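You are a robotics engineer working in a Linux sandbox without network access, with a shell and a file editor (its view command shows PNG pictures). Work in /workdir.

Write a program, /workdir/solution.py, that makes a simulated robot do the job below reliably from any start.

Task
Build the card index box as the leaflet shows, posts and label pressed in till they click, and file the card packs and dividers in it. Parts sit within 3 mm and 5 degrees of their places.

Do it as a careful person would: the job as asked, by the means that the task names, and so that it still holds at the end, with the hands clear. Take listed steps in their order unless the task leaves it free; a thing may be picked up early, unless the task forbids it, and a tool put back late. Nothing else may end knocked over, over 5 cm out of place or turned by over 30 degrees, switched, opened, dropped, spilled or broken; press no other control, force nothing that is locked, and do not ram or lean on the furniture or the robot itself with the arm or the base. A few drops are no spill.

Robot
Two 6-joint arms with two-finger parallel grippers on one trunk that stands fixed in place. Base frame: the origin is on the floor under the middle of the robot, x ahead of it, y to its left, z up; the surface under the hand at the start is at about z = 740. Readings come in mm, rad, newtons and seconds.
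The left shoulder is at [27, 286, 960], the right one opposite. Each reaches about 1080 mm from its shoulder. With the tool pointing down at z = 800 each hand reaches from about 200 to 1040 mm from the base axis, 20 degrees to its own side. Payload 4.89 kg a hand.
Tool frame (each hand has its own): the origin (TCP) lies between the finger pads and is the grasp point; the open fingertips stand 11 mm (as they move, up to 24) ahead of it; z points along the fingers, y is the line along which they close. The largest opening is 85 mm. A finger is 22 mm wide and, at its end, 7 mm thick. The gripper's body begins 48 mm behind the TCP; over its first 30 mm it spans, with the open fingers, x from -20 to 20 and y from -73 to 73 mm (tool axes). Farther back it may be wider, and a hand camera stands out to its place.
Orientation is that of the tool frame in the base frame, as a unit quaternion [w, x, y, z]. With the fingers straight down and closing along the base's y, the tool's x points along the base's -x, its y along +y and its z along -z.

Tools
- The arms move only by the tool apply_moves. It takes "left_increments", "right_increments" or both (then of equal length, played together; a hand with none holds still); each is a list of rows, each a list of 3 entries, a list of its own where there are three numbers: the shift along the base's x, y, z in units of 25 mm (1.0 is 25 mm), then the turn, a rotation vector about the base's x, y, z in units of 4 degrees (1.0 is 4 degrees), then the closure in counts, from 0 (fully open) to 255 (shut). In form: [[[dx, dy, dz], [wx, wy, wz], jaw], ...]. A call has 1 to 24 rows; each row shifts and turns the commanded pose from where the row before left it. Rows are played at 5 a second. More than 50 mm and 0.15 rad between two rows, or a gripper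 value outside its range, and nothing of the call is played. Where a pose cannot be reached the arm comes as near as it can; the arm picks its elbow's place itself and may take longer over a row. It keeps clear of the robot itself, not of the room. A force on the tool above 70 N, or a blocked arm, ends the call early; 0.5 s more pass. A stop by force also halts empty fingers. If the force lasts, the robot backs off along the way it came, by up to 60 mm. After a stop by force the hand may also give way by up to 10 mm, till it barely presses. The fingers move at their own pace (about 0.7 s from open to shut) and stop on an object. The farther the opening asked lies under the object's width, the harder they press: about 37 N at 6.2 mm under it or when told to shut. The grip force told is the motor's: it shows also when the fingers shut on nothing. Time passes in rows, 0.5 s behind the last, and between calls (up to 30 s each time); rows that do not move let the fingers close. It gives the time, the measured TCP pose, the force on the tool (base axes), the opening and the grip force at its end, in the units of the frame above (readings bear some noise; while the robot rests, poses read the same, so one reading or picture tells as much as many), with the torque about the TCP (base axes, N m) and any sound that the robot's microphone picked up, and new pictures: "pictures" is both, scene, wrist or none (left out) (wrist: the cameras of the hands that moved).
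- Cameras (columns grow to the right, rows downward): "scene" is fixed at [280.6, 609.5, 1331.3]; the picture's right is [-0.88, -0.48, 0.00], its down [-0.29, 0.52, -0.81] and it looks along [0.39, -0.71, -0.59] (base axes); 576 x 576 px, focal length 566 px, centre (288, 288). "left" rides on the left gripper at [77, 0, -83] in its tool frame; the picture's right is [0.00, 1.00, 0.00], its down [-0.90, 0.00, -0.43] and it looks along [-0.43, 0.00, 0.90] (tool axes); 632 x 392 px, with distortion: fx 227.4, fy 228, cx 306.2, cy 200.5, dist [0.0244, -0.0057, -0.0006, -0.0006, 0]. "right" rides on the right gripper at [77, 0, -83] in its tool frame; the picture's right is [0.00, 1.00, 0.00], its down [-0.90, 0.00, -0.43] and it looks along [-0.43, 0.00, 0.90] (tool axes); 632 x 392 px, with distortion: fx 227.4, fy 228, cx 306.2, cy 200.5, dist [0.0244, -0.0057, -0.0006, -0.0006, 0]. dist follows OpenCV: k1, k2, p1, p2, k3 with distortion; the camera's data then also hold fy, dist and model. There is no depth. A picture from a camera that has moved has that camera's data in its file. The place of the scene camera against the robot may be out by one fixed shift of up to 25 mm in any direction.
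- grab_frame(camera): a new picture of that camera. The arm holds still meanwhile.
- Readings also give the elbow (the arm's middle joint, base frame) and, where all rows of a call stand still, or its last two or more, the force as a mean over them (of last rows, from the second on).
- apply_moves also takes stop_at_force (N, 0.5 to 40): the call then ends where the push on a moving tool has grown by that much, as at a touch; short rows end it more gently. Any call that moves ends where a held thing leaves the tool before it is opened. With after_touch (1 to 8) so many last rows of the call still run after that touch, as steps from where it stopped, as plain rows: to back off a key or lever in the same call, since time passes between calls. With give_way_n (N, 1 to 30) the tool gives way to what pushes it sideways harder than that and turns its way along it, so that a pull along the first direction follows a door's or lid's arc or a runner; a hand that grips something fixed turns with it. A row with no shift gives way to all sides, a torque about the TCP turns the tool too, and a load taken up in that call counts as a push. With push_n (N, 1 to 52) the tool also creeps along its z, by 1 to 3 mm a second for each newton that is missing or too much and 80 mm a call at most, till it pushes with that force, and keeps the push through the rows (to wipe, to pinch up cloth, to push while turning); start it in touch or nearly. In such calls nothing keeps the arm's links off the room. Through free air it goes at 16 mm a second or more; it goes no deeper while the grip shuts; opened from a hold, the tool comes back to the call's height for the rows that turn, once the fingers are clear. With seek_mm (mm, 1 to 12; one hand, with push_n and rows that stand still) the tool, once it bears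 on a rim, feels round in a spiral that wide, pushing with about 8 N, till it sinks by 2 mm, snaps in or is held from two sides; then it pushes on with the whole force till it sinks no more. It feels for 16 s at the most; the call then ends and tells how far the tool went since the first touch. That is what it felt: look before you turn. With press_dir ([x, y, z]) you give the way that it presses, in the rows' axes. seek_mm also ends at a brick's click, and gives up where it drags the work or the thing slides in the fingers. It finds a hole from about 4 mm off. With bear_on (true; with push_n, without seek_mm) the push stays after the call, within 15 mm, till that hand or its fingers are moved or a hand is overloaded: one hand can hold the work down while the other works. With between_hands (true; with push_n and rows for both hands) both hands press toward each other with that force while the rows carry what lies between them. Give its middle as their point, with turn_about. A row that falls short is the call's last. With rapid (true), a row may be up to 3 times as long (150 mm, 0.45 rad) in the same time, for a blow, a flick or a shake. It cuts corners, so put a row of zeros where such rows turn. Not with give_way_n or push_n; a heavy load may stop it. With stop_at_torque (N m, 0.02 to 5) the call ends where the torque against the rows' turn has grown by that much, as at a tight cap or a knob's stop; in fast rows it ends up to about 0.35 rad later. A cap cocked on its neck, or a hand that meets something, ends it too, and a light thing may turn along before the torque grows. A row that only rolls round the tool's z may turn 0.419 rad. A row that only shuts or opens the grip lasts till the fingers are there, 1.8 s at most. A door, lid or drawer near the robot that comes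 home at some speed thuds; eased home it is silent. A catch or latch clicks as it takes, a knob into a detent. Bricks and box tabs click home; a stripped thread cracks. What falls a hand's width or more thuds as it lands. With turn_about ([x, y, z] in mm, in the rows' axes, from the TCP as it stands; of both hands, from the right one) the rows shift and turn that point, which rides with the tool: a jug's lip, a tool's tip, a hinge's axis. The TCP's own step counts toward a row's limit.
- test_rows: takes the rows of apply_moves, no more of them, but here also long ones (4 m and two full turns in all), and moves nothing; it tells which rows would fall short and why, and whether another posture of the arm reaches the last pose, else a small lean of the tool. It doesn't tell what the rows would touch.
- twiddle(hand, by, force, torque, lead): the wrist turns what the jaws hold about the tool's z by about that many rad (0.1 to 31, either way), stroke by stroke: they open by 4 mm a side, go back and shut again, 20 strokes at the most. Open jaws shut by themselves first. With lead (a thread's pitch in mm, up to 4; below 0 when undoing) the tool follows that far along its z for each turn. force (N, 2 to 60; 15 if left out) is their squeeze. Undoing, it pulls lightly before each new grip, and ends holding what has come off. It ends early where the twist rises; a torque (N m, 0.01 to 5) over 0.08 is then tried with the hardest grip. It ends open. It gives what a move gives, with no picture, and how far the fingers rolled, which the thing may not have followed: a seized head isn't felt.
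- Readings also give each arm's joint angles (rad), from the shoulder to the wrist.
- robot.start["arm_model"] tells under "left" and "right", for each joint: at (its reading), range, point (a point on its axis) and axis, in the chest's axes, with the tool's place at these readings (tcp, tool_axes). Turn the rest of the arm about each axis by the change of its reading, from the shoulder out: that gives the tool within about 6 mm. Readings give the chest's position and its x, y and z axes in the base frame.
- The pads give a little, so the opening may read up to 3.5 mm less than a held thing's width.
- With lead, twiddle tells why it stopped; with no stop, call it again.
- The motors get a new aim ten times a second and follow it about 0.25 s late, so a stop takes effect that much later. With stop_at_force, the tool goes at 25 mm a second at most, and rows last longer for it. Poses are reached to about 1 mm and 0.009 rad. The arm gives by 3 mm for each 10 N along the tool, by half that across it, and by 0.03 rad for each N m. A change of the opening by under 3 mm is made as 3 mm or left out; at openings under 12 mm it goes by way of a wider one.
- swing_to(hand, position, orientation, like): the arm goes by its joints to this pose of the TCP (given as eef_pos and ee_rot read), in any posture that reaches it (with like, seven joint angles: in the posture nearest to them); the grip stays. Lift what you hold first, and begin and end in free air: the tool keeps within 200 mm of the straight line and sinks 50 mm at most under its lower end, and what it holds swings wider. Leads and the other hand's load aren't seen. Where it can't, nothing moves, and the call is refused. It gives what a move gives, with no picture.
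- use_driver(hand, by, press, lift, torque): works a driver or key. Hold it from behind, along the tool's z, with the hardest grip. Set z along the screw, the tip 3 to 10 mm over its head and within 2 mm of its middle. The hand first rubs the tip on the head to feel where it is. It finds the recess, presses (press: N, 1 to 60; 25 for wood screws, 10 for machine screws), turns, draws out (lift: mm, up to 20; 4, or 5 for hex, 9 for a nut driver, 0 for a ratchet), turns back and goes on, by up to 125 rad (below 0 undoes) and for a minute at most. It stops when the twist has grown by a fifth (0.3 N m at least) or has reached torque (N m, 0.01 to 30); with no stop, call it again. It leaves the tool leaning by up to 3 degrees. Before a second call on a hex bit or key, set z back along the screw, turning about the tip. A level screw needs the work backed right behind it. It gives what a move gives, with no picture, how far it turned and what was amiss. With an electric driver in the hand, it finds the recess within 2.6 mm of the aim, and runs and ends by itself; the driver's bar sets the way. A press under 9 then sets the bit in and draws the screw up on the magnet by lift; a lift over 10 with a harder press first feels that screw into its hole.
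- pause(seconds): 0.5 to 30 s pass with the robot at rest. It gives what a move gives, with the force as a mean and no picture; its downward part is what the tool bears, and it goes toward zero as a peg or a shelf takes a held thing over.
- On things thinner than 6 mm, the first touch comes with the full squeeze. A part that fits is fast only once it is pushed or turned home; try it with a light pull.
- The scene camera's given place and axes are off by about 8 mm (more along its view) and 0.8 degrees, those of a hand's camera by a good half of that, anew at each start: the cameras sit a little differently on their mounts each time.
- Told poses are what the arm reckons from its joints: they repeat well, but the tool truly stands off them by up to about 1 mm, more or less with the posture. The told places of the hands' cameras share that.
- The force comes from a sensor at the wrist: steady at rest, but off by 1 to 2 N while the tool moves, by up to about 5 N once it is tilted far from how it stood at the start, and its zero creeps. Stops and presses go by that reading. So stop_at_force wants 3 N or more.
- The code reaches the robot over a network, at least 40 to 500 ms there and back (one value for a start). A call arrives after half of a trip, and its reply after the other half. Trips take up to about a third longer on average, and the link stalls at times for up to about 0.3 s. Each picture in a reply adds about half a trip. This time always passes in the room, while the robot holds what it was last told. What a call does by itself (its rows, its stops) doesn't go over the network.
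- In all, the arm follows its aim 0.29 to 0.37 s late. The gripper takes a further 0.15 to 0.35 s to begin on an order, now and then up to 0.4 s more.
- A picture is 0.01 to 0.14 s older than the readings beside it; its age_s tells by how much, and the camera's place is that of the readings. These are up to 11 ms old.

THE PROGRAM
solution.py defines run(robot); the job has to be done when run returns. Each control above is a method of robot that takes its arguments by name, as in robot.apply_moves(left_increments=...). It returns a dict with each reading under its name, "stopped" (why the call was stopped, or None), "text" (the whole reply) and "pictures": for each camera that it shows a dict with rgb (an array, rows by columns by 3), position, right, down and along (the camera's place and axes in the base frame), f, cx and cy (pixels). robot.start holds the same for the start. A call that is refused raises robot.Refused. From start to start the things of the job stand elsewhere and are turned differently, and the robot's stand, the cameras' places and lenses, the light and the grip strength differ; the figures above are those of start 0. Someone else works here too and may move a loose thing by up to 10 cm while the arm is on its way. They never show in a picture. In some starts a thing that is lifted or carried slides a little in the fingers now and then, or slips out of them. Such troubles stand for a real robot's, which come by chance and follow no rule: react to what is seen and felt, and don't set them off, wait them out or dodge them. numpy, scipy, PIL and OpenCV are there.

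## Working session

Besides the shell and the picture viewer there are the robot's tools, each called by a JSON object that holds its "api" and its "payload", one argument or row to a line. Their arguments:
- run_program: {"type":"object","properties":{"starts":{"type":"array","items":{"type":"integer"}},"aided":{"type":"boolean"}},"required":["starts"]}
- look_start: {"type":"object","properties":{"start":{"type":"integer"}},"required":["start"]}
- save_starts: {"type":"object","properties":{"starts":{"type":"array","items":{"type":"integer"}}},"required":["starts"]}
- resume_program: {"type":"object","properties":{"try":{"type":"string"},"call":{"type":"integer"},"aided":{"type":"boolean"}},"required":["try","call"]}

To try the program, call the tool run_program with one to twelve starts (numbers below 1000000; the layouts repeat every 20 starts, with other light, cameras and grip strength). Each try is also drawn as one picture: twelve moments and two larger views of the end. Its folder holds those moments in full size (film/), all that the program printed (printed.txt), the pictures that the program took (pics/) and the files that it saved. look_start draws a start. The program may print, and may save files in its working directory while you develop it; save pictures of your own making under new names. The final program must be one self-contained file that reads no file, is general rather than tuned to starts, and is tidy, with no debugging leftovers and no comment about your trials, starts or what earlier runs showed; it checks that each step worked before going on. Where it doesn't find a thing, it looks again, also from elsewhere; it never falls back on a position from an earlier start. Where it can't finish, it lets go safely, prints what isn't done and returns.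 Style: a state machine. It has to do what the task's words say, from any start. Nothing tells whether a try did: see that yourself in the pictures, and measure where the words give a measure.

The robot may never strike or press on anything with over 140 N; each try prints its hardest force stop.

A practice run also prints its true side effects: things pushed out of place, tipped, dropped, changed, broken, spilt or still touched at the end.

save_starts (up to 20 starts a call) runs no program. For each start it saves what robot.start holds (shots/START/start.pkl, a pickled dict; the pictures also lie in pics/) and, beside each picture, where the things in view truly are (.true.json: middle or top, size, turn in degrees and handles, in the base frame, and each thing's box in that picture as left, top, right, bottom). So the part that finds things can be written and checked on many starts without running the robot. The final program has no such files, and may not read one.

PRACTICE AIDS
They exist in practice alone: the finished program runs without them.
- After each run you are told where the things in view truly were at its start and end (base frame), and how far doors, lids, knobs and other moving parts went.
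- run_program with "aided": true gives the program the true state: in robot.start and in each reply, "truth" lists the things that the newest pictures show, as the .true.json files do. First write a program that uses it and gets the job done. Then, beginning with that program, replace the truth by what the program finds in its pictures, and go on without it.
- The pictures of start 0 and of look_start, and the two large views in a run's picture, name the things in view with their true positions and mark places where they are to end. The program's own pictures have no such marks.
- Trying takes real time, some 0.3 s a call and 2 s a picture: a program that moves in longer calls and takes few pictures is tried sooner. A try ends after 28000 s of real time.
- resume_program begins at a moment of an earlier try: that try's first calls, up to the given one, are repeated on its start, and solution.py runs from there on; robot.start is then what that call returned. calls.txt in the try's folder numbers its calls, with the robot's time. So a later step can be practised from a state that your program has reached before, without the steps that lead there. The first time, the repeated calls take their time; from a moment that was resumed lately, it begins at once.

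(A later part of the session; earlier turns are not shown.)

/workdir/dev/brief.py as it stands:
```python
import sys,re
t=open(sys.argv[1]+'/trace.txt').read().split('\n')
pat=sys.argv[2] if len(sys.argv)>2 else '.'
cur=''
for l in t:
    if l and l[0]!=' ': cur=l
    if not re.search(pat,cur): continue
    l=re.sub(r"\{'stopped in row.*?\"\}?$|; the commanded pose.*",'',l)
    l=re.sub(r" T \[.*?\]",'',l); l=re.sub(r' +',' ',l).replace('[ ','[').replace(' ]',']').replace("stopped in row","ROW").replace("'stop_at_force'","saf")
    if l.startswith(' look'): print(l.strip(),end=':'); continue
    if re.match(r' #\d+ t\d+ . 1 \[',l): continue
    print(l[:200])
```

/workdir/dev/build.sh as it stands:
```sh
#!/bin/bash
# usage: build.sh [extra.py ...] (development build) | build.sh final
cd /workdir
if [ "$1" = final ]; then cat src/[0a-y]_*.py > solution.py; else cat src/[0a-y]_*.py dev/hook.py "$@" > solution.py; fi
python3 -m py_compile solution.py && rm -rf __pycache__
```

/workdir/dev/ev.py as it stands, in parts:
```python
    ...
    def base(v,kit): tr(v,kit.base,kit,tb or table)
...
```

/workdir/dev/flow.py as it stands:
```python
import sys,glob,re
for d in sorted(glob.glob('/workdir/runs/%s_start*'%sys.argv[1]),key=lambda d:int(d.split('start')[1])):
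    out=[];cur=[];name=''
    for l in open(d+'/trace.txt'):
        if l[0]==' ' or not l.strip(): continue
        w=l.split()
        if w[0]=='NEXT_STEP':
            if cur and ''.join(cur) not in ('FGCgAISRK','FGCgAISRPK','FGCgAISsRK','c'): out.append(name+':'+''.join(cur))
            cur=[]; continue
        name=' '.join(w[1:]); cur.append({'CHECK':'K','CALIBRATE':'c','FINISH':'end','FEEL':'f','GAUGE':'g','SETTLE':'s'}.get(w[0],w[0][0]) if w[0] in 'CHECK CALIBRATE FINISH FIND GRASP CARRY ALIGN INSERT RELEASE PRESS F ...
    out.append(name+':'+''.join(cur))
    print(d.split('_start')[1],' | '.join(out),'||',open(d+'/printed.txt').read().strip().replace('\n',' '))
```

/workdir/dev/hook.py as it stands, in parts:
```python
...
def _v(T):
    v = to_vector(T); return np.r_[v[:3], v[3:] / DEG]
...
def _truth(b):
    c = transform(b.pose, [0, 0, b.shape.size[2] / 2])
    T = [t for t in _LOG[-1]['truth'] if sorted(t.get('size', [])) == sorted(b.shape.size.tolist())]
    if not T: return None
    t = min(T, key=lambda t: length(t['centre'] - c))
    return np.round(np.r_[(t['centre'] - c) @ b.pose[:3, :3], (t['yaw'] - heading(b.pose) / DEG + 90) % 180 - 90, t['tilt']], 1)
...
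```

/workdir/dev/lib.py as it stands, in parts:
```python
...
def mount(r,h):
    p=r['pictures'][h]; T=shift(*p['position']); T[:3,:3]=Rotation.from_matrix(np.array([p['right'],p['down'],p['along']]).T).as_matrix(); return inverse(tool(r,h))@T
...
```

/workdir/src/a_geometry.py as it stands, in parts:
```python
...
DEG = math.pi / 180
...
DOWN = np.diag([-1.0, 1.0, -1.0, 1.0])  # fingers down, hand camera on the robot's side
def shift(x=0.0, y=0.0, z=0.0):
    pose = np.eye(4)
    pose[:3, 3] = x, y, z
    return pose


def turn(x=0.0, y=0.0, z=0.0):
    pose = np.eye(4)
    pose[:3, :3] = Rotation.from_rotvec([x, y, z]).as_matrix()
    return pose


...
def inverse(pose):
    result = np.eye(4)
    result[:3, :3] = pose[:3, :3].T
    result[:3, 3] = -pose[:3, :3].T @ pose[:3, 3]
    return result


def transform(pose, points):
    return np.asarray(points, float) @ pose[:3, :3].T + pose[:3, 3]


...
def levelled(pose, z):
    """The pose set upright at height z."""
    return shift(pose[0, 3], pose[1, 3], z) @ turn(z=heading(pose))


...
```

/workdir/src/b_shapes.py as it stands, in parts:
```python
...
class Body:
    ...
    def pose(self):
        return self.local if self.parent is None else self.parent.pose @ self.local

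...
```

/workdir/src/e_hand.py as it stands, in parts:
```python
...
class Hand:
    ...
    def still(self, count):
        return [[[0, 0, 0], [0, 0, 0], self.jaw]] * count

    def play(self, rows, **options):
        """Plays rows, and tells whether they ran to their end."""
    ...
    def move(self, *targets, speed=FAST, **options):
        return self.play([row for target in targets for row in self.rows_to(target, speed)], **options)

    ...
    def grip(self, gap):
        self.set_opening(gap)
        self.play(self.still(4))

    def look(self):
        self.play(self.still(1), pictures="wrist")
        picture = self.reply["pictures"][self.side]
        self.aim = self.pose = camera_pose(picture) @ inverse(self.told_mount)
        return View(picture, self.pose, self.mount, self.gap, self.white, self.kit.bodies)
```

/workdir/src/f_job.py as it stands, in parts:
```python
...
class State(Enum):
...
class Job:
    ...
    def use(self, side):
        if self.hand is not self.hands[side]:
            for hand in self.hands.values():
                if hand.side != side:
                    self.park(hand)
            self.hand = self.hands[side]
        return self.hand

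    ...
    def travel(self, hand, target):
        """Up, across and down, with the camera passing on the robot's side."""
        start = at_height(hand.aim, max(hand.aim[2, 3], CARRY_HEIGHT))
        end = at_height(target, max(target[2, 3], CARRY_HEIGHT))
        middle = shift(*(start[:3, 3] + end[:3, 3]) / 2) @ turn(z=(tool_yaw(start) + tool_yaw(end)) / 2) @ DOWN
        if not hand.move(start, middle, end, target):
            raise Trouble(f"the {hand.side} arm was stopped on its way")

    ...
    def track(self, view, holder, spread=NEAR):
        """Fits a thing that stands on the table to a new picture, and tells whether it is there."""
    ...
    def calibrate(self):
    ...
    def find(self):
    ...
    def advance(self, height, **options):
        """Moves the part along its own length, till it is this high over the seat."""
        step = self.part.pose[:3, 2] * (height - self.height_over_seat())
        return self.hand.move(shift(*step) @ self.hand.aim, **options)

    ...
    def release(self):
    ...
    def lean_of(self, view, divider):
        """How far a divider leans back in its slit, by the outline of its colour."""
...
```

```bash
cd /workdir; python3 dev/flow.py 016; for s in 7 10 11 19; do echo "== $s"; grep -E '^(CHECK|SETTLE)|  lean ' runs/016_start$s/trace.txt | grep -v -E 'CHECK (post|label|.* panel)'; done
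```

```text
6 post 2:FGCgAIfSRPK | front panel:FGCgAIfSRK | left panel:FGCgAIfSRK | right panel:FGCgAIfCgAIfCgAIfSCgCgCg || Stopped: the right panel does not go in. cpu 13 s, 421 calls, 58 looks
7 post 1:FGCgAIfSRPK | post 2:FGCgAIfSRPK | post 3:FGCgAIfSRPK | label holder:FGCgAIfSRK | right panel:FGCgAIfSRK | green divider:FGCgAIfSsRK | green divider:FGsRK | green divider:FGsRK | green divider:FGsRK | green divider:FGsRK || Stopped: the dividers do not stay upright. cpu 22 s, 441 calls, 80 looks
8 post 1:FGCgAIfSRPK | post 2:FGCgAIfSRPK | post 3:FGCgAIfSRPK | post 4:FGCgAIfSRPK | label holder:FGCgAIfSRK | back panel:FGCgAISCgAISCgAISRK | left panel:FG(lost)FGCgAISRK | right panel:FGCgAIfSRK | blue pack:FG(lost)FFFFFFGCgCgAISRK | green divider:FGsRK | green divider:FGsRK | green divider:FGsRK | blue divider:FGC(lost)FG(lost)FG(lost)FG(lost)FFFFGCgAIfCgAIfCgAIfCgAIfCgAIfCgAIf || Stopped: the blue divider does not go in. cpu 34 s, 712 calls, 111 looks
10 post 1:FGCgAIfSRPK | right panel:FGCgAIfSRK | green divider:FGsRK | green divider:FGsRK | pink pack:FFFFFFFFFFFGCgAISRK | green divider:FGsRK || Stopped: the dividers do not stay upright. cpu 38 s, 482 calls, 108 looks
11 green divider:FGsRK | green divider:FGsRK | green divider:FGsRK | green divider:FGsRK | green divider:FGsRK || Stopped: the dividers do not stay upright. cpu 17 s, 357 calls, 70 looks
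19 post 2:FGCgAIfSRPK | post 3:FGCgAIfSRPK | post 4:FGCgAIfSRPK | green divider:FGsRK | green divider:FGsRK | blue divider:FGsRK | blue divider:FGsRK | blue divider:FGsRK || Stopped: the dividers do not stay upright. cpu 22 s, 433 calls, 82 looks
== 7
CHECK green pack
SETTLE green divider
CHECK green divider
    lean green divider 3.50 sup 0.88 0.56 [-0.6 -0.1  0.1 -0.   4. ]
SETTLE green divider
CHECK green divider
    lean green divider 1.50 sup 0.87 0.52 [ 0.8 -0.1  0.  -0.   2. ]
CHECK blue pack
    lean green divider 3.75 sup 0.85 0.62 [-0.3  0.3  0.1 -0.1  4. ]
SETTLE green divider
CHECK green divider
    lean green divider 3.50 sup 0.79 0.64 [-0.6 -0.2  0.1 -0.   4. ]
SETTLE green divider
CHECK green divider
    lean green divider 2.50 sup 0.76 0.64 [-1.1 -0.7  0.  -0.   2. ]
SETTLE blue divider
CHECK blue divider
    lean green divider 2.75 sup 0.60 0.67 [-1.4 -0.7  0.  -0.   3. ]
    lean blue divider 1.75 sup 0.94 0.60 [-0.5  0.3  0.  -0.   2. ]
CHECK pink pack
    lean green divider 3.50 sup 0.60 0.48 [-0.5 -0.8  0.  -0.   3. ]
    lean blue divider 4.00 sup 0.69 0.62 [ 0.8  0.5  0.1 -0.   5. ]
SETTLE green divider
CHECK green divider
    lean green divider 2.00 sup 0.79 0.53 [-0.8 -0.2  0.  -0.   2. ]
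    lean blue divider 4.50 sup 0.73 0.58 [ 0.5 -0.3  0.1 -0.   5. ]
== 10
CHECK green pack
SETTLE green divider
CHECK green divider
    lean green divider 3.75 sup 0.86 0.54 [ 1.3  0.   0.1 -0.1  4. ]
SETTLE green divider
CHECK green divider
    lean green divider 1.50 sup 0.83 0.56 [ 1.3  0.7  0.1 -0.1  2. ]
CHECK blue pack
    lean green divider 3.75 sup 0.70 0.47 [ 0.4  0.7  0.1 -0.   4. ]
SETTLE green divider
CHECK green divider
    lean green divider 2.00 sup 0.64 0.36 [ 1.2  0.3  0.  -0.1  2. ]
SETTLE blue divider
CHECK blue divider
    lean green divider 2.00 sup 0.38 0.71 [ 0.9  0.4  0.  -0.1  2. ]
    lean blue divider 1.75 sup 0.91 0.53 [ 1.   0.5  0.  -0.1  2. ]
CHECK pink pack
    lean green divider 3.75 sup 0.79 0.29 [ 0.5 -0.2  0.1 -0.   2. ]
    lean blue divider 4.25 sup 0.60 0.72 [ 0.5  1.4  0.2 -0.   5. ]
SETTLE green divider
CHECK green divider
    lean green divider 3.75 sup 0.74 0.46 [ 1.1  0.   0.1 -0.1  4. ]
    lean blue divider 4.25 sup 0.70 0.63 [ 1.1  0.6  0.2 -0.1  5. ]
== 11
CHECK green pack
SETTLE green divider
CHECK green divider
    lean green divider 4.25 sup 0.77 0.62 [-0.8 -1.5 -0.  -0.2  4. ]
SETTLE green divider
CHECK green divider
    lean green divider 4.25 sup 0.78 0.85 [-0.8 -1.5 -0.  -0.2  4. ]
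SETTLE green divider
CHECK green divider
    lean green divider 4.25 sup 0.74 0.78 [-0.7 -1.5 -0.  -0.2  4. ]
SETTLE green divider
CHECK green divider
    lean green divider 4.25 sup 0.79 0.80 [-0.6 -1.6 -0.  -0.2  4. ]
SETTLE green divider
CHECK green divider
    lean green divider 4.25 sup 0.78 0.82 [-0.6 -1.6 -0.  -0.2  4. ]
SETTLE green divider
CHECK green divider
    lean green divider 4.25 sup 0.79 0.79 [-0.6 -1.7 -0.  -0.2  4. ]
== 19
CHECK green pack
SETTLE green divider
CHECK green divider
    lean green divider 4.25 sup 0.85 0.58 [ 0.3 -1.   0.1 -0.2  4. ]
SETTLE green divider
CHECK green divider
    lean green divider 2.00 sup 0.78 0.55 [ 0.  -0.3  0.  -0.1  2. ]
CHECK blue pack
    lean green divider 3.75 sup 0.68 0.43 [-1.4 -0.6  0.1 -0.2  4. ]
SETTLE green divider
CHECK green divider
    lean green divider 1.75 sup 0.79 0.46 [-0.3 -0.9  0.  -0.2  2. ]
SETTLE blue divider
CHECK blue divider
    lean green divider 1.75 sup 0.85 0.51 [-0.  -0.9  0.  -0.2  2. ]
    lean blue divider 2.25 sup 0.89 0.35 [ 1.3 -0.6  0.1 -0.2  2. ]
CHECK pink pack
    lean green divider 1.75 sup 0.88 0.54 [-1.  -1.5 -0.  -0.2  2. ]
    lean blue divider 3.75 sup 0.82 0.70 [-0.4 -1.   0.  -0.2  4. ]
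SETTLE blue divider
CHECK blue divider
    lean green divider 1.75 sup 0.89 0.50 [ 0.1 -0.3  0.  -0.2  2. ]
    lean blue divider 3.75 sup 0.89 0.75 [ 0.5 -0.8  0.1 -0.2  4. ]
SETTLE blue divider
CHECK blue divider
    lean green divider 1.75 sup 0.85 0.54 [ 0.1 -0.3  0.  -0.2  2. ]
    lean blue divider 3.75 sup 0.90 0.79 [ 0.5 -0.8  0.1 -0.2  4. ]
SETTLE blue divider
CHECK blue divider
    lean green divider 2.25 sup 0.89 0.46 [ 0.1 -0.3  0.  -0.2  2. ]
    lean blue divider 3.75 sup 0.91 0.79 [ 0.5 -0.5  0.1 -0.2  4. ]
```

```bash
cd /workdir; python3 dev/brief.py runs/016_start11 'green divider' | head -120
```

```text
FIND green divider
 #275 t553 l 17 [731.5 289.5 899.] e [0.7 0.44 0.04] F [-0.4 -0.3 0.4] gap 27.9 0.0 
look 56: fit panel rack 1 sup 0.89 [0.11 -0.17 0.06 -0. -0. 0.03]
 fit green divider 1 sup 0.86 [-0.32 0.77 -0. 2.57 -0. 0.04]
 -> truth [-0.8 -0.1 0. 0.1 2.] base [0.1 -0.1 -0. -0.4 0.]
GRASP green divider
 #277 t556 l 4 [782. 211.7 899.] e [0.83 -0.46 0.02] F [-0.2 -0.6 0.3] gap 27.9 0.0 
 #278 t558 l 9 {saf: 8} [781.8 211.8 853.6] e [0.63 -0.36 -0.38] F [-0.7 -0.3 0.1] gap 27.9 0.1 
 #279 t560 l 4 [781.6 211.7 853.7] e [0.43 -0.46 -0.28] F [-1.3 -0.4 0.6] gap 2.0 28.3 
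 #280 t562 l 4 [781.5 212.4 873.7] e [0.33 0.24 -0.28] F [-0.6 -0.5 -0.7] gap 2.0 29.3 
CARRY green divider
 #281 t566 l 18 [610.7 -14.7 974.9] e [-0.07 -0.75 0.35] F [-0.1 0.2 0.1] gap 2.0 28.2 
look 57: fit green divider 1 sup 0.90 [0.14 0.76 -0.01 0.11 -0.02 -0.29]
 fit base 7 sup 0.85 [0.15 1.57 0.01 0. 0. -0.11]
 -> truth [-0.7 -0.8 -0.3 -0.2 5.] base [-0.1 -1.7 -0. -0.2 0.]
GAUGE green divider
 #283 t572 l 10 {saf: 5} [618.7 -11.8 876.6] e [-0.57 0.03 -0.45] F [-0.3 -0.2 0.4] gap 2.0 28.1 
 at [-2.65 -3.7 19.48 -0.1 5.14 -0.03]
 #284 t574 l 8 {saf: 4} [620.2 -11.4 864.9] e [-0.46 0.45 3.26] F [-0.1 -0.5 0.3] gap 2.0 28.4 ROW 8 (left hand): touch
 at [-3.92 -4.15 7.8 -0.09 5.02 -0.03]
ALIGN green divider
 #285 t575 l 2 [619.5 -15.4 872.6] e [-0.01 -0.06 -0.47] F [0.3 -0.6 -0.2] gap 2.0 28.8 
look 58: fit green divider 1 sup 0.91 [-0.02 0.58 0. -0.02 0. -0.16]
 fit base 7 sup 0.89 [0.17 -0.24 -0.01 0. 0. 0.06]
 -> off seat [-3.46 0.08 21.34 -0.23 5.17 0.01]
 -> truth [-0.1 -1.2 -0.1 -0.3 5.] base [-0.2 -1.4 0. -0.3 0.]
INSERT green divider
 #287 t577 l 2 [619.4 -15.3 867.6] e [-0.03 0.11 0.51] F [0.1 0.1 -0.2] gap 2.0 28.6 
 at [-3.76 -0.07 10.5 -0.22 5.15 0.05]
 #288 t579 l 5 {saf: 4} [619.6 -15.6 859.5] e [-0.55 -0.2 0.38] F [-0.3 -0.1 0.2] gap 2.0 28.5 
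 at [-3.96 0.22 2.4 -0.22 5.15 0.05]
SEAT green divider
 at [-3.96 0.22 2.4 -0.22 5.15 0.05]
 #290 t583 l 9 {saf: 3} [615.3 -15.1 859.3] e [1.16 0.12 0.08] F [2. 0.4 0.1] gap 2.0 28.7 ROW 9 (left hand): touch
 at [-0.32 0.49 2.14 0.12 5.5 0.05]
 #291 t584 l 3 [623.9 -15.6 858.2] e [-0.36 -0.24 0.27] F [1.5 -0.2 0.3] gap 2.0 28.5 
SETTLE green divider
 #292 t586 l 4 [625.2 -18.3 858.8] e [0.54 0.5 0.27] F [1.3 1.3 0.1] gap 2.0 28.8 
 at [0.58 0.95 3.26 -1.16 -0.25 -0.06]
 #293 t587 l 2 {saf: 6} [625.3 -18.3 856.9] e [0.66 0.39 3.63] F [-0.4 1.1 1.3] gap 2.0 28.4 ROW 2 (left hand): touch
 at [0.91 1.17 1.44 -1.05 -0.48 -0.06]
RELEASE green divider
 #294 t588 l 4 [624.9 -19.2 856.8] e [-0.4 -0.9 -0.1] F [-0.5 -0.6 0.4] gap 8.2 0.1 
 #295 t590 l 4 [625.2 -19.1 877.3] e [-0.25 -0.44 0.4] F [-0.2 0.1 -0.4] gap 8.2 0.1 
 -> off seat [0.91 1.23 0.92 -1.05 -0.48 -0.06]
CHECK green divider
 #296 t592 l 10 [722.1 35.1 933.4] e [-0.51 -0.56 0.02] F [0.3 -0.3 -0.4] gap 8.2 0.2 
look 59: fit base 7 sup 0.90 [0.56 0.13 0.01 0. -0. -0.07]
 lean green divider 4.25 sup 0.77 0.62 [-0.8 -1.5 -0. -0.2 4.]
 -> off seat [0. -0.19 0.02 -4.25 -0. -0.]
 -> truth [-0.8 -1.5 -0. -0.2 4.] base [-0.8 -1.6 -0. -0.2 0.]
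NEXT_STEP green divider
FIND green divider
 #298 t596 l 9 [700.6 -67.8 900.1] e [-0.1 0.09 -0.87] F [-0.1 -0.3 0.2] gap 27.9 0.1 
look 60: fit base 7 sup 0.87 [-0.23 -0.16 0.02 0.01 -0. -0.04]
 -> truth [-0.6 -1.3 -0. -0.2 4.] base [-0.6 -1.4 -0. -0.2 0.]
GRASP green divider
 #300 t599 l 4 [625.1 -14.5 900.7] e [-0.4 0.85 -0.27] F [0.3 -0.3 0.3] gap 27.9 0.0 
 #301 t601 l 9 {saf: 8} [625.5 -14.4 856.1] e [0. 0.95 0.13] F [0.1 -0.2 0.4] gap 27.9 0.0 
 #302 t604 l 4 [625.4 -14.4 856.] e [-0.1 0.95 0.03] F [0.1 -0.3 0.2] gap 2.0 28.4 
 at [-0. -0.93 0.02 0.11 0. -0.02]
 #303 t605 l 2 [625. -14.6 858.] e [-0.5 0.74 -0.45] F [0. 0.2 -0.3] gap 2.0 28.5 
SETTLE green divider
 #304 t606 l 5 [625.7 -18.9 858.] e [0.84 0.28 0.02] F [-0.5 1.3 0.1] gap 2.0 28.3 
 at [0.03 0.8 2.15 -1.38 -0.25 0.1]
 #305 t608 l 2 {saf: 6} [625.7 -18.7 856.1] e [0.86 0.38 2.26] F [-1.2 1.1 6.1] gap 2.0 28.8 
 at [-0.18 0.82 0.2 -1.27 -0.13 0.1]
RELEASE green divider
 #306 t609 l 4 [625.7 -18.8 854.1] e [0.86 0.28 0.26] F [-0.1 -0.1 0.4] gap 8.2 0.0 
 #307 t611 l 5 [625.4 -19.9 874.5] e [0.57 -0.44 0.67] F [-0.4 0. -0.4] gap 8.2 0.0 
 -> off seat [-0.18 0.71 0.05 -1.27 -0.13 0.1]
CHECK green divider
 #308 t614 l 10 [723.1 36.1 933.9] e [0.75 0.38 0.5] F [0. -0.1 0.5] gap 8.2 0.0 
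look 61: fit base 7 sup 0.88 [0.22 0.19 0.01 0. -0. 0.06]
 lean green divider 4.25 sup 0.78 0.85 [-0.8 -1.5 -0. -0.2 4.]
 -> off seat [0. -0.19 0.02 -4.25 0. 0.]
 -> truth [-0.8 -1.5 -0. -0.2 4.] base [-0.8 -1.6 -0. -0.2 0.]
NEXT_STEP green divider
FIND green divider
 #310 t617 l 9 [700.5 -67.8 900.9] e [-0.24 0.11 -0.07] F [-0.1 -0.2 0.4] gap 27.9 0.1 
look 62: fit base 7 sup 0.88 [-0. -0.32 0.05 0.01 0. -0.11]
 -> truth [-0.8 -1.2 -0. -0.1 4.] base [-0.8 -1.3 -0. -0.1 0.]
GRASP green divider
 #312 t620 l 4 [625.9 -14.7 900.8] e [0.64 0.47 -0.2] F [-0.2 -0.2 0.2] gap 27.9 0.1 
 #313 t622 l 9 {saf: 8} [625.7 -14.8 855.4] e [0.44 0.37 -0.6] F [-0.1 -0.1 0.5] gap 27.9 0.1 
 #314 t624 l 4 [625.7 -14.8 855.3] e [0.44 0.37 -0.7] F [-0.3 0. 0.7] gap 2.0 28.2 
 at [0.21 -0.43 0.07 -0. -0.11 0.38]
 #315 t626 l 2 [625.9 -14.7 858.] e [0.64 0.47 -0.44] F [-0.2 -0.6 0.] gap 2.0 28.6 
SETTLE green divider
 #316 t627 l 5 [625.2 -19.8 858.] e [-0.34 -0.78 0.1] F [-0.4 1.8 -0.5] gap 2.0 28.2 
 at [0.17 1.4 2.73 -1.61 0.09 -0.08]
 #317 t628 l 2 {saf: 6} [625.3 -19.2 855.2] e [-0.25 -0.31 2.03] F [-0.9 1.3 4.2] gap 2.0 29.2 
 at [-0.13 0.96 -0.12 -1.5 0.2 -0.2]
RELEASE green divider
 #318 t630 l 4 [625.4 -19.1 855.3] e [-0.15 -0.21 2.13] F [-0.6 0.1 0.3] gap 8.2 0.1 
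 #319 t632 l 4 [625. -19.6 873.4] e [-0.54 -0.33 0.24] F [-0.5 -0.2 0.] gap 8.2 0.0 
 -> off seat [-0.13 1.18 0.11 -1.5 0.2 -0.2]
CHECK green divider
 #320 t634 l 10 [721.6 34.8 932.9] e [-0.55 -1.05 -0.53] F [0.2 0.3 0.2] gap 8.2 0.1 
look 63: fit base 7 sup 0.89 [-0.1 0.34 0.02 0. -0. 0.08]
 lean green divider 4.25 sup 0.74 0.78 [-0.7 -1.5 -0. -0.2 4.]
 -> off seat [-0. -0.19 0.02 -4.25 -0. 0.]
 -> truth [-0.7 -1.5 -0. -0.2 4.] base [-0.7 -1.6 -0. -0.2 0.]
NEXT_STEP green divider
FIND green divider
 #322 t638 l 9 [700.8 -67.6 901.1] e [0.01 0.35 0.13] F [-0.1 -0.2 1.] gap 27.9 0.1 
look 64: fit base 7 sup 0.88 [-0.02 -0.31 0.03 0.01 -0. -0.06]
 -> truth [-0.7 -1.2 -0. -0.2 4.] base [-0.6 -1.3 -0. -0.2 0.]
GRASP green divider
 #324 t641 l 4 [625.1 -14.4 900.5] e [-0.29 0.83 -0.49] F [0.3 -0.3 0.1] gap 27.9 0.1 
 #325 t644 l 9 {saf: 8} [625. -14.7 855.7] e [-0.39 0.53 -0.29] F [0. -0.1 0.3] gap 27.9 0.0 
 #326 t646 l 4 [624.9 -14.6 855.5] e [-0.49 0.63 -0.49] F [0.1 0.2 0.4] gap 2.0 28.9 
 at [-0.01 -0.45 0.02 0.22 0. -0.22]
 #327 t647 l 2 [624.9 -14.6 857.5] e [-0.49 0.62 -0.97] F [0.3 -0.1 -0.1] gap 2.0 28.5 
SETTLE green divider
 #328 t648 l 5 [624.7 -18.8 857.7] e [0.15 0.24 0.3] F [-1. 1.1 -0.5] gap 2.0 28.1 
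 at [0.11 1.08 2.25 -1.27 -0.02 0.13]
 #329 t650 l 2 {saf: 6} [624.6 -19. 855.6] e [0.05 -0.05 2.45] F [-0.6 1.2 4.3] gap 2.0 28.7 
 at [-0.02 1.28 0.11 -1.27 0.09 0.13]
RELEASE green dividerException ignored on flushing sys.stdout:
BrokenPipeError: [Errno 32] Broken pipe
```

```bash
cd /workdir; grep -E -A9 '^SETTLE' runs/016_start11/trace.txt | grep -E '#|SETTLE' | cut -c1-190 | head -30; grep -A22 '^#305' runs/016_start11/texts.txt; grep -A25 '^#306' runs/016_start11/texts.txt
```

```text
SETTLE green divider
   #292 t586 l 4  [625.2 -18.3 858.8] e [0.54 0.5  0.27] F [1.3 1.3 0.1] T [ 0.14 -0.19 -0.04] gap 2.0 28.8  
   #293 t587 l 2 {'stop_at_force': 6} [625.3 -18.3 856.9] e [0.66 0.39 3.63] F [-0.4  1.1  1.3] T [ 0.06 -0.14 -0.01] gap 2.0 28.4 stopped in row 2 (left hand): touch; the commanded pose now
   #294 t588 l 4  [624.9 -19.2 856.8] e [-0.4 -0.9 -0.1] F [-0.5 -0.6  0.4] T [ 0.08 -0.07  0.  ] gap 8.2 0.1  
   #295 t590 l 4  [625.2 -19.1 877.3] e [-0.25 -0.44  0.4 ] F [-0.2  0.1 -0.4] T [-0.01 -0.01 -0.03] gap 8.2 0.1  
SETTLE green divider
   #304 t606 l 5  [625.7 -18.9 858. ] e [0.84 0.28 0.02] F [-0.5  1.3  0.1] T [ 0.03 -0.13  0.  ] gap 2.0 28.3  
   #305 t608 l 2 {'stop_at_force': 6} [625.7 -18.7 856.1] e [0.86 0.38 2.26] F [-1.2  1.1  6.1] T [0.09 0.15 0.  ] gap 2.0 28.8  
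   #306 t609 l 4  [625.7 -18.8 854.1] e [0.86 0.28 0.26] F [-0.1 -0.1  0.4] T [-0.01 -0.01 -0.01] gap 8.2 0.0  
   #307 t611 l 5  [625.4 -19.9 874.5] e [ 0.57 -0.44  0.67] F [-0.4  0.  -0.4] T [-0.02 -0.06 -0.02] gap 8.2 0.0  
SETTLE green divider
   #316 t627 l 5  [625.2 -19.8 858. ] e [-0.34 -0.78  0.1 ] F [-0.4  1.8 -0.5] T [ 0.22 -0.02  0.16] gap 2.0 28.2  
   #317 t628 l 2 {'stop_at_force': 6} [625.3 -19.2 855.2] e [-0.25 -0.31  2.03] F [-0.9  1.3  4.2] T [0.17 0.01 0.17] gap 2.0 29.2  
   #318 t630 l 4  [625.4 -19.1 855.3] e [-0.15 -0.21  2.13] F [-0.6  0.1  0.3] T [-0.01 -0.09  0.  ] gap 8.2 0.1  
   #319 t632 l 4  [625.  -19.6 873.4] e [-0.54 -0.33  0.24] F [-0.5 -0.2  0. ] T [ 0.02 -0.07 -0.03] gap 8.2 0.0  
SETTLE green divider
   #328 t648 l 5  [624.7 -18.8 857.7] e [0.15 0.24 0.3 ] F [-1.   1.1 -0.5] T [0.1  0.04 0.03] gap 2.0 28.1  
   #329 t650 l 2 {'stop_at_force': 6} [624.6 -19.  855.6] e [ 0.05 -0.05  2.45] F [-0.6  1.2  4.3] T [0.12 0.08 0.03] gap 2.0 28.7  
   #330 t651 l 4  [624.7 -18.9 855.7] e [0.15 0.05 2.55] F [-0.2  0.1  0.2] T [-0.03 -0.02 -0.02] gap 8.2 0.1  
   #331 t653 l 4  [624.3 -19.9 873.4] e [-0.24 -0.57  0.26] F [-0.1 -0.2  0.1] T [ 0.04 -0.02 -0.03] gap 8.2 0.1  
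SETTLE green divider
   #340 t670 l 5  [624.9 -19.  858.4] e [-0.18  0.03  0.02] F [-0.3  1.1 -0.1] T [ 0.08  0.02 -0.01] gap 2.0 28.8  
   #341 t671 l 2 {'stop_at_force': 6} [625.2 -19.  856.3] e [ 0.12 -0.06  1.83] F [-0.9  0.7  3.9] T [0.14 0.03 0.  ] gap 2.0 28.8  
   #342 t672 l 4  [625.2 -18.8 856.4] e [0.12 0.14 1.93] F [-0.6 -0.2  0. ] T [ 0.03 -0.08 -0.02] gap 8.2 0.0  
   #343 t674 l 4  [625.3 -20.1 874.6] e [ 0.23 -0.78  0.14] F [-0.3  0.2 -0.2] T [-0.03 -0.05 -0.03] gap 8.2 0.1  
SETTLE green divider
   #352 t691 l 5  [624.6 -18.9 857.5] e [-0.13  0.19  0.26] F [0.4 1.3 0. ] T [ 0.15 -0.04  0.  ] gap 2.0 28.6  
   #353 t692 l 2 {'stop_at_force': 6} [624.6 -18.9 855.6] e [-0.16  0.1   2.1 ] F [-0.5  1.   4. ] T [0.14 0.02 0.01] gap 2.0 28.5  
   #354 t693 l 4  [624.6 -18.7 853.6] e [-0.16  0.3   0.1 ] F [-0.7  0.   0.5] T [ 0.   -0.1  -0.01] gap 8.2 0.1  
   #355 t695 l 4  [624.8 -19.9 873.9] e [ 0.06 -0.52  0.4 ] F [-0.5 -0.1 -0.3] T [ 0.03 -0.08 -0.03] gap 8.2 0.1  
#305
time_s: 607.6
left_eef_pos: [625.7, -18.7, 856.1]
left_ee_rot: [-0.001, 0.015, 1.0, 0.011]
left_wrist_force: [-1.2, 1.1, 6.1]
left_ft_torque: [0.09, 0.15, 0.0]
left_finger_gap: 2.0
left_gripper_force: 28.8
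left_joint angles: [0.478, 0.675, 0.0, 1.41, 2.073, 1.592, 0.449]
left_elbow: [293.0, 291.8, 1292.0]
right_eef_pos: [600.3, -400.5, 1120.6]
right_ee_rot: [0.003, 0.0, 1.0, 0.0]
right_wrist_force: [0.2, 0.2, 0.5]
right_ft_torque: [0.0, 0.05, -0.01]
right_finger_gap: 26.5
right_gripper_force: 0.0
right_joint angles: [-0.215, 0.073, 0.0, 1.552, 1.63, 1.571, -0.215]
right_elbow: [91.9, -420.2, 1384.2]
left joints allow a turn about the tool's z of: [3.491, -2.618]
chest position: [-0.2, -0.1, 959.8]
chest axes: [[1.0, 0.0, 0.0001], [0.0, 1.0, 0.0], [-0.0001, 0.0, 1.0]]
#306
time_s: 609.1
#306
time_s: 609.1
left_eef_pos: [625.7, -18.8, 854.1]
left_ee_rot: [-0.001, 0.015, 1.0, 0.011]
left_wrist_force: [-0.1, -0.1, 0.4]
left_mean force: [-0.3, 0.2, 1.74]
left_ft_torque: [-0.01, -0.01, -0.01]
left_finger_gap: 8.2
left_gripper_force: 0.0
left_joint angles: [0.478, 0.677, 0.0, 1.412, 2.079, 1.592, 0.449]
left_elbow: [292.8, 291.0, 1291.1]
right_eef_pos: [600.4, -400.6, 1120.5]
right_ee_rot: [0.003, 0.0, 1.0, 0.0]
right_wrist_force: [0.2, 0.2, 0.5]
right_mean force: [0.23, 0.23, 0.3]
right_ft_torque: [0.0, 0.04, -0.01]
right_finger_gap: 26.5
right_gripper_force: 0.1
right_joint angles: [-0.215, 0.073, 0.0, 1.552, 1.63, 1.571, -0.215]
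right_elbow: [91.9, -420.2, 1384.2]
left joints allow a turn about the tool's z of: [3.491, -2.618]
chest position: [-0.1, -0.1, 959.8]
chest axes: [[1.0, 0.0, 0.0], [0.0, 1.0, 0.0], [0.0, 0.0, 1.0]]
#307
time_s: 610.8
left_eef_pos: [625.4, -19.9, 874.5]
```

```bash
cd /workdir; python3 dev/brief.py runs/016_start19 'blue pack' | head -60;  python3 dev/brief.py runs/016_start10 'pink pack' | cut -c1-150 | head -30
```

```text
FIND blue pack
 #313 t749 r 18 [763. -231.3 879.5] e [-0.23 -0.62 -0.38] F [0.3 -0.1 -0.2] gap 36.5 0.0 
look 62: fit card rack 3 sup 0.75 [-0.23 0. -0.06 0.01 -0. 0.04]
 fit blue pack 1 sup 0.97 [-0.11 -0.1 0. -0.01 -0. -0.09]
 -> truth [-0.4 -0.1 0. 0.2 0.] base [0.2 -1. 0. -0.1 0.]
GRASP blue pack
 #315 t752 r 3 [813.7 -264.3 879.6] e [0.63 1.08 -0.28] F [-0.3 0.2 0.5] gap 36.5 0.1 
 #316 t755 r 9 {saf: 8} [814.4 -264.4 834.3] e [1.33 0.98 -0.58] F [-0.3 0.3 0.2] gap 36.5 0.0 
 #317 t757 r 4 [814.4 -264.5 834.5] e [1.33 0.88 -0.38] F [-0.3 0. 0.6] gap 21.9 32.7 
 #318 t759 r 4 [814. -264.6 853.8] e [0.93 0.78 -1.08] F [-0.1 -0.6 -2.] gap 21.9 32.7 
CARRY blue pack
 #319 t764 r 17 [735. -52.6 973.7] e [1.14 0.39 -1.05] F [-0.2 -0.4 -1.8] gap 21.9 32.4 
look 63: fit blue pack 1 sup 0.93 [-0.11 0.57 0. -0.06 -0.04 -0.01]
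 fit base 7 sup 0.92 [0.77 0.53 -0.02 0. 0. -0.01]
 -> truth [-1.1 -1.2 -0.6 -0.1 2.] base [-0.6 -1.5 0. -0.1 0.]
GAUGE blue pack
 #321 t771 r 12 {saf: 5} [733.6 -55.8 856.2] e [-0.22 0.89 -0.55] F [-0.1 -0.4 -1.5] gap 21.9 32.5 
 at [-0.18 -5.26 15.23 3.31 0.11 -0.01]
 #322 t774 r 8 {saf: 4} [733.9 -56.8 844.9] e [-0.17 0.73 3.35] F [-0.3 -0.2 0.5] gap 21.9 33.3 ROW 8 (right hand): touch
 at [-0.22 -4.22 3.93 3.31 0.11 -0.01]
ALIGN blue pack
 #323 t775 r 2 [734.4 -60.4 852.8] e [-0.34 -0.09 -0.17] F [-0.4 0.1 -2.1] gap 21.9 33.0 
look 64: fit blue pack 1 sup 0.93 [-0.08 0.45 0. -0.13 -0.06 0.02]
 fit base 7 sup 0.86 [-0.12 -0.33 -0.05 0. 0. -0.]
 -> off seat [0.22 0.29 12.94 3.76 -0.04 -0.03]
 -> truth [-0.4 -1.2 0.3 -0.1 3.] base [-0.4 -1.2 0.1 -0.1 0.]
INSERT blue pack
 #325 t778 r 2 [734.3 -59.7 847.1] e [-0.52 0.22 0.12] F [0.1 0.2 -0.6] gap 21.9 33.3 
 #326 t780 r 2 [734.6 -59.6 846.9] e [-0.81 0.48 0.04] F [-0.1 -0.2 -1.2] gap 21.9 32.7 
 #327 t781 r 2 [735.7 -60.3 847.] e [0. 0.04 0.06] F [-0.2 0.1 -1.5] gap 21.9 32.5 
 #328 t782 r 2 [734.7 -60. 846.4] e [-0.18 -0.1 -0.52] F [0.2 0.3 -1.7] gap 21.9 33.1 
 at [0.22 0.15 5.42 3.79 -0.09 0.03]
 #329 t784 r 4 {saf: 5} [734.5 -60.1 840.9] e [-0.48 0.24 0.88] F [-0.1 -1.1 1.] gap 21.9 32.6 
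 at [0.26 0.22 -0.09 3.8 0.02 0.03]
SEAT blue pack
 at [0.26 0.22 -0.09 3.8 0.02 0.03]
 #330 t786 r 1 {saf: 7} [734.5 -60.2 840.9] e [-0.52 0.27 2.79] F [-0.2 -0.1 0.5] gap 21.9 32.7 ROW 1 (right hand): touch
 at [0.28 0.32 -0.09 3.8 0.02 0.03]
RELEASE blue pack
 #331 t788 r 4 [734.5 -60.2 840.9] e [0. 0. 0.] F [0.3 -0.3 0.1] gap 26.5 0.3 
 #332 t790 r 4 [734. -59.3 857.2] e [-0.19 -0.23 -0.66] F [0. 0.2 -0.5] gap 26.5 0.1 
 -> off seat [0.28 0.29 0.64 3.8 0.02 0.03]
CHECK blue pack
 #333 t793 r 10 [776.7 -10. 918.9] e [-0.82 0.46 -0.52] F [0.3 0.1 0.1] gap 26.5 0.0 
look 65: fit base 8 sup 0.95 [0.1 0.04 -0.05 0. 0. 0.07]
 lean green divider 3.75 sup 0.68 0.43 [-1.4 -0.6 0.1 -0.2 4.]
 -> off seat [0. 0. 0. 0. 0. 0.]
 -> truth [-0.8 -1.3 0. -0.2 0.] base [-0.5 -1.3 0. -0.2 0.]
NEXT_STEP blue pack
 #335 t799 r 15 [599.4 -400. 1119.3] e [-0.6 0. -0.7] F [0.3 0.2 -0.6] gap 26.5 0.1 
FIND pink pack
 #390 t775 r 18 [767.5 -228.7 879.8] e [-0.64 1.01 -0.14] F [0.2 -0.2 0.] gap 36.3 0.1 
look 72: fit card rack 2 sup 0.54 [0.14 0.07 0.07 -0.01 -0. 0.01]
 #392 t780 r 18 [705.1 -222.6 1048.7] e [1.11 -0.87 -0.26] F [-0.7 0.7 -0.3] gap 36.3 0.0 
look 73: fit card rack 2 sup 0.18 [-12.86 13.6 -3.21 -0.12 -0.01 3.88]
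 fit card rack 2 sup 0.25 [14.06 -6.43 -7.21 1.28 0.26 7.22]
 fit card rack 2 sup 0.17 [2.32 16.53 -2.23 0. 0.07 1.65]
 #394 t784 r 6 [794.1 -220.9 1049.4] e [0.11 0.83 0.44] F [-0.8 0.7 0.1] gap 36.3 0.0 
look 74: fit card rack 2 sup 0.25 [18.84 15.64 4.99 0.12 0.69 6.04]
 fit card rack 2 sup 0.65 [3.27 -2.09 0.69 0.1 -0.17 5.98]
 fit card rack 2 sup 0.25 [-4.07 -2.35 1.19 -0.19 0.78 5.79]
 -> truth [-0. 0.7 0. 0. 0.] base [0.6 0.6 -0. -0.1 0.]
FIND pink pack
 #396 t790 r 18 [768.5 -229.2 880.2] e [0.15 0.83 0.27] F [-0.1 -0.7 -0.5] gap 36.3 0.0 
look 75: fit card rack 2 sup 0.53 [-0.15 -0.05 0.04 -0. -0. 0.05]
 #398 t796 r 18 [704.6 -221.2 1048.9] e [0.61 0.53 -0.06] F [-0.4 0.5 0.4] gap 36.3 0.0 
look 76: fit card rack 2 sup 0.17 [-11.91 13.63 -1.25 0.05 -0.03 4.06]
 fit card rack 2 sup 0.22 [8.5 -8.17 -5.24 0.85 -0.08 5.25]
 fit card rack 2 sup 0.13 [1.46 18.15 1.93 0.8 0.13 -0.5]
 #400 t799 r 6 [794.5 -221.6 1049.1] e [0.51 0.13 0.14] F [-0.9 0.4 0.2] gap 36.3 0.0 
look 77: fit card rack 2 sup 0.16 [13.21 12.92 -0.89 -0. 0.27 2.59]
 fit card rack 2 sup 0.30 [-4.57 -2.18 6.14 0.3 0.96 5.33]
 fit card rack 2 sup 0.66 [3.05 -2.48 1.15 0.36 -0.28 5.97]
 -> truth [-0.3 0.7 0. 0. 0.] base [0.6 0.6 -0. -0.1 0.]
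FIND pink pack
 #402 t805 r 18 [767.1 -230.7 880.2] e [-1.22 -0.38 0.27] F [0.3 -0.3 0.] gap 36.3 0.0 
look 78: fit card rack 2 sup 0.53 [-0.54 -0.15 0.01 -0. 0. 0.02]
 #404 t811 r 18 [704.1 -221.7 1049.2] e [0.11 0.03 0.24] F [-0.5 0.4 0.2] gap 36.3 0.1 
look 79: fit card rack 2 sup 0.33 [-20.52 12.34 -3.55 -0.15 0.05 6.36]
 fit card rack 2 sup 0.20 [-4.75 -9.66 -3.9 0.53 0.17 -0.82]
```

```bash
cd /workdir; cat > dev/x4.py <<'EOF'

def _fetch(job, name, until=State.RELEASE):
    job.part = [p for p in job.kit.parts if p.name == name][0]; job.use(job.part.kind.side); job.misses = 0
    st = State.FIND
    while st is not until: st = getattr(job, st.name.lower())()
def _lean(job, d):
    hand = job.hand
    tool = turn(y=15 * DEG) @ DOWN
    eye = transform(job.base.pose, [0, d.seat[1, 3] - 55, 290])
    job.travel(hand, shift(*(eye - transform(tool, hand.mount[:3, 3]))) @ tool)
    v = hand.look(); job.track(v, job.base)
    return '%.2f/%d' % (job.lean_of(v, d) / DEG, _truth(d)[4])
def _DEV(job):
    job.calibrate()
    _fetch(job, 'green divider', State.SETTLE); hand, part = job.hand, job.part
    dy = (part.local @ inverse(job.held))
    for i, (t, pre) in enumerate([(1.5, -3), (0.5, -3), (1.0, -3), (2.0, -3), (0, -3), (-0.5, -3), (2.5, -3), (3.5, -3), (1.0, 0), (0.5, 0)]):
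        seat = job.base.pose @ part.seat
        x = transform(inverse(seat), part.pose[:3, 3])[0]
        H = job.grip[2, 3]
        def at(foot, top, z): return seat @ shift(x, foot, z) @ turn(x=-(top - foot) / H) @ inverse(part.local)
        hand.aim = hand.pose
        if pre: hand.move(at(0.9, pre, 1.5), speed=1.5)
        hand.move(at(0.7, t, 1.5), speed=1.5)
        for k in range(3):
            e = transform(inverse(seat), transform(part.pose, [0, 0, H]))[1] - t
            if abs(e) < 0.2: break
            hand.move(shift(*seat[:3, 1] * -e) @ hand.aim)
        job.advance(-0.7, speed=1, stop_at_force=3)
        hand.play(hand.still(3))
        top = transform(inverse(seat), transform(part.pose, [0, 0, H]))[1]
        F = hand.force @ seat[:3, :3]; roll = _v(inverse(seat) @ part.pose)[3]
        job.release()
        l1 = _lean(job, part); hand.robot.pause(seconds=25); l2 = _lean(job, part)
        print('t %.1f pre %d top %.2f roll %.2f' % (t, pre, top, roll), 'F', F, l1, l2)
        job.find(); 
        up = levelled(part.pose, part.pose[2, 3]); target = up @ job.grip
        hand.move(shift(z=45) @ target, speed=25); hand.move(target, speed=5, stop_at_force=8); hand.grip(0)
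        xx, _, z = (inverse(up) @ hand.pose)[:3, 3] - job.grip[:3, 3]
        part.parent, part.local = hand, dy @ inverse(shift(xx, 0, z) @ job.grip)
    job.release()
EOF
dev/build.sh dev/x4.py
```

```text
(no output)
```

{"api": "run_program", "payload": {
  "starts": [11,19],
  "aided": true
}}

```text
start 11: the program ran to its end; ended at 642 s after 233 calls; force stops 0; side effects: none; picture: runs/017_start11/film.png
truly, at the start (base frame, mm): index box base middle [669.0, 14.0, 748.0], turned 178.0 degrees; long box panel middle [530.0, 255.0, 775.0], turned -90.0 degrees; short box panel middle [572.0, 255.0, 775.0], turned -90.0 degrees; long box panel middle [614.0, 255.0, 775.0], turned -90.0 degrees; short box panel middle [656.0, 255.0, 775.0], turned -90.0 degrees; red divider middle [695.0, 255.0, 795.0], turned -90.0 degrees; blue divider middle [737.0, 255.0, 795.0], turned -90.0 degrees; green divider middle [779.0, 255.0, 795.0], turned -90.0 degrees; pink card pack middle [769.0, -215.0, 784.0], turned -90.0 degrees; blue card pack middle [713.0, -215.0, 784.0], turned -90.0 degrees; green card pack middle [657.0, -215.0, 784.0], turned -90.0 degrees; grooved corner post middle [595.0, -149.0, 780.0], turned -90.0 degrees; grooved corner post middle [595.0, -193.0, 780.0], turned -90.0 degrees; grooved corner post middle [595.0, -237.0, 780.0], turned -90.0 degrees; grooved corner post middle [595.0, -281.0, 780.0], turned -90.0 degrees; brass label holder middle [537.0, -215.0, 763.0], turned -90.0 degrees
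truly, at the end (base frame, mm): index box base middle [669.0, 14.0, 748.0], turned 178.0 degrees; long box panel middle [530.0, 255.0, 775.0], turned -90.0 degrees; short box panel middle [572.0, 255.0, 775.0], turned -90.0 degrees; long box panel middle [614.0, 255.0, 775.0], turned -90.0 degrees; short box panel middle [656.0, 255.0, 775.0], turned -90.0 degrees; red divider middle [695.0, 255.0, 795.0], turned -90.0 degrees; blue divider middle [737.0, 255.0, 795.0], turned -90.0 degrees; green divider middle [668.0, -15.0, 797.0], turned 178.0 degrees; pink card pack middle [769.0, -215.0, 784.0], turned -90.0 degrees; blue card pack middle [713.0, -215.0, 784.0], turned -90.0 degrees; green card pack middle [657.0, -215.0, 784.0], turned -90.0 degrees; grooved corner post middle [595.0, -149.0, 780.0], turned -90.0 degrees; grooved corner post middle [595.0, -193.0, 780.0], turned -90.0 degrees; grooved corner post middle [595.0, -237.0, 780.0], turned -90.0 degrees; grooved corner post middle [595.0, -281.0, 780.0], turned -90.0 degrees; brass label holder middle [537.0, -215.0, 763.0], turned -90.0 degrees
t 1.5 pre -3 top 1.48 roll -0.33 F [0.33 0.14 1.19] 6.25/6 6.25/6
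t 0.5 pre -3 top 0.81 roll 0.02 F [ 0.37 -0.8   1.71] 0.75/1 0.75/1
t 1.0 pre -3 top 0.26 roll 0.01 F [ 0.41 -0.62  2.39] 0.75/1 0.75/1
t 2.0 pre -3 top 1.79 roll -1.01 F [ 0.34  0.18 -0.31] 1.25/1 1.25/1
t 0.0 pre -3 top 0.06 roll 0.47 F [ 0.33 -0.7  -0.04] 2.50/2 2.50/2
t -0.5 pre -3 top -0.90 roll 0.48 F [0.2  0.7  0.07] -6.00/6 -6.00/6
t 2.5 pre -3 top 2.20 roll -0.90 F [ 1.31 -0.23  1.96] 1.75/1 1.50/1
t 3.5 pre -3 top 3.46 roll -1.36 F [ 0.05 -0.34  0.37] 6.25/6 6.00/6
t 1.0 pre 0 top 1.27 roll -0.33 F [ 1.14 -0.31  2.29] 2.75/3 2.75/3
t 0.5 pre 0 top 0.67 roll -0.21 F [0.25 0.23 1.04] 0.50/1 0.50/1
cpu 13 s, 233 calls, 48 looks

start 19: the program ran to its end; ended at 720 s after 227 calls; force stops 0; side effects: none; picture: runs/017_start19/film.png
truly, at the start (base frame, mm): index box base middle [732.0, -54.0, 748.0], turned -166.0 degrees; long box panel middle [630.0, 205.0, 775.0], turned -90.0 degrees; short box panel middle [672.0, 205.0, 775.0], turned -90.0 degrees; long box panel middle [714.0, 205.0, 775.0], turned -90.0 degrees; short box panel middle [756.0, 205.0, 775.0], turned -90.0 degrees; red divider middle [795.0, 205.0, 795.0], turned -90.0 degrees; blue divider middle [837.0, 205.0, 795.0], turned -90.0 degrees; green divider middle [879.0, 205.0, 795.0], turned -90.0 degrees; pink card pack middle [869.0, -265.0, 784.0], turned -90.0 degrees; blue card pack middle [813.0, -265.0, 784.0], turned -90.0 degrees; green card pack middle [757.0, -265.0, 784.0], turned -90.0 degrees; grooved corner post middle [695.0, -199.0, 780.0], turned -90.0 degrees; grooved corner post middle [695.0, -243.0, 780.0], turned -90.0 degrees; grooved corner post middle [695.0, -287.0, 780.0], turned -90.0 degrees; grooved corner post middle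 [695.0, -331.0, 780.0], turned -90.0 degrees; brass label holder middle [637.0, -265.0, 763.0], turned -90.0 degrees
truly, at the end (base frame, mm): index box base middle [730.0, -54.0, 748.0], turned -167.0 degrees; long box panel middle [630.0, 205.0, 775.0], turned -90.0 degrees; short box panel middle [672.0, 205.0, 775.0], turned -90.0 degrees; long box panel middle [714.0, 205.0, 775.0], turned -90.0 degrees; short box panel middle [756.0, 205.0, 775.0], turned -90.0 degrees; red divider middle [795.0, 205.0, 795.0], turned -90.0 degrees; blue divider middle [837.0, 205.0, 795.0], turned -90.0 degrees; green divider middle [739.0, -87.0, 797.0], turned -167.0 degrees; pink card pack middle [869.0, -265.0, 784.0], turned -90.0 degrees; blue card pack middle [813.0, -265.0, 784.0], turned -90.0 degrees; green card pack middle [757.0, -265.0, 784.0], turned -90.0 degrees; grooved corner post middle [695.0, -199.0, 780.0], turned -90.0 degrees; grooved corner post middle [695.0, -243.0, 780.0], turned -90.0 degrees; grooved corner post middle [695.0, -287.0, 780.0], turned -90.0 degrees; grooved corner post middle [695.0, -331.0, 780.0], turned -90.0 degrees; brass label holder middle [637.0, -265.0, 763.0], turned -90.0 degrees
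t 1.5 pre -3 top 1.54 roll -0.60 F [ 0.64 -0.36  1.96] 1.00/1 1.00/1
t 0.5 pre -3 top 0.77 roll 0.33 F [ 0.09 -1.09  2.  ] 2.25/2 2.50/2
t 1.0 pre -3 top 1.36 roll -0.13 F [ 0.25 -0.59  0.8 ] 0.75/1 0.75/1
t 2.0 pre -3 top 1.69 roll -0.46 F [-0.13 -0.79  1.63] 1.00/1 1.00/1
t 0.0 pre -3 top 0.04 roll 0.34 F [ 0.05 -0.54  2.82] 6.00/6 6.25/6
t -0.5 pre -3 top -0.86 roll 0.57 F [ 0.97 -0.42  2.65] -6.00/6 -6.00/6
t 2.5 pre -3 top 2.50 roll -1.07 F [ 0.47 -0.41  0.1 ] 2.00/2 2.00/2
t 3.5 pre -3 top 3.69 roll -1.40 F [ 0.22 -0.97  2.13] 6.25/6 6.25/6
t 1.0 pre 0 top 0.28 roll -0.23 F [ 0.67 -0.56  2.97] 6.25/6 6.25/6
t 0.5 pre 0 top 0.43 roll -0.00 F [ 0.76 -0.52  0.32] -6.00/6 -6.00/6
cpu 13 s, 227 calls, 48 looks
```

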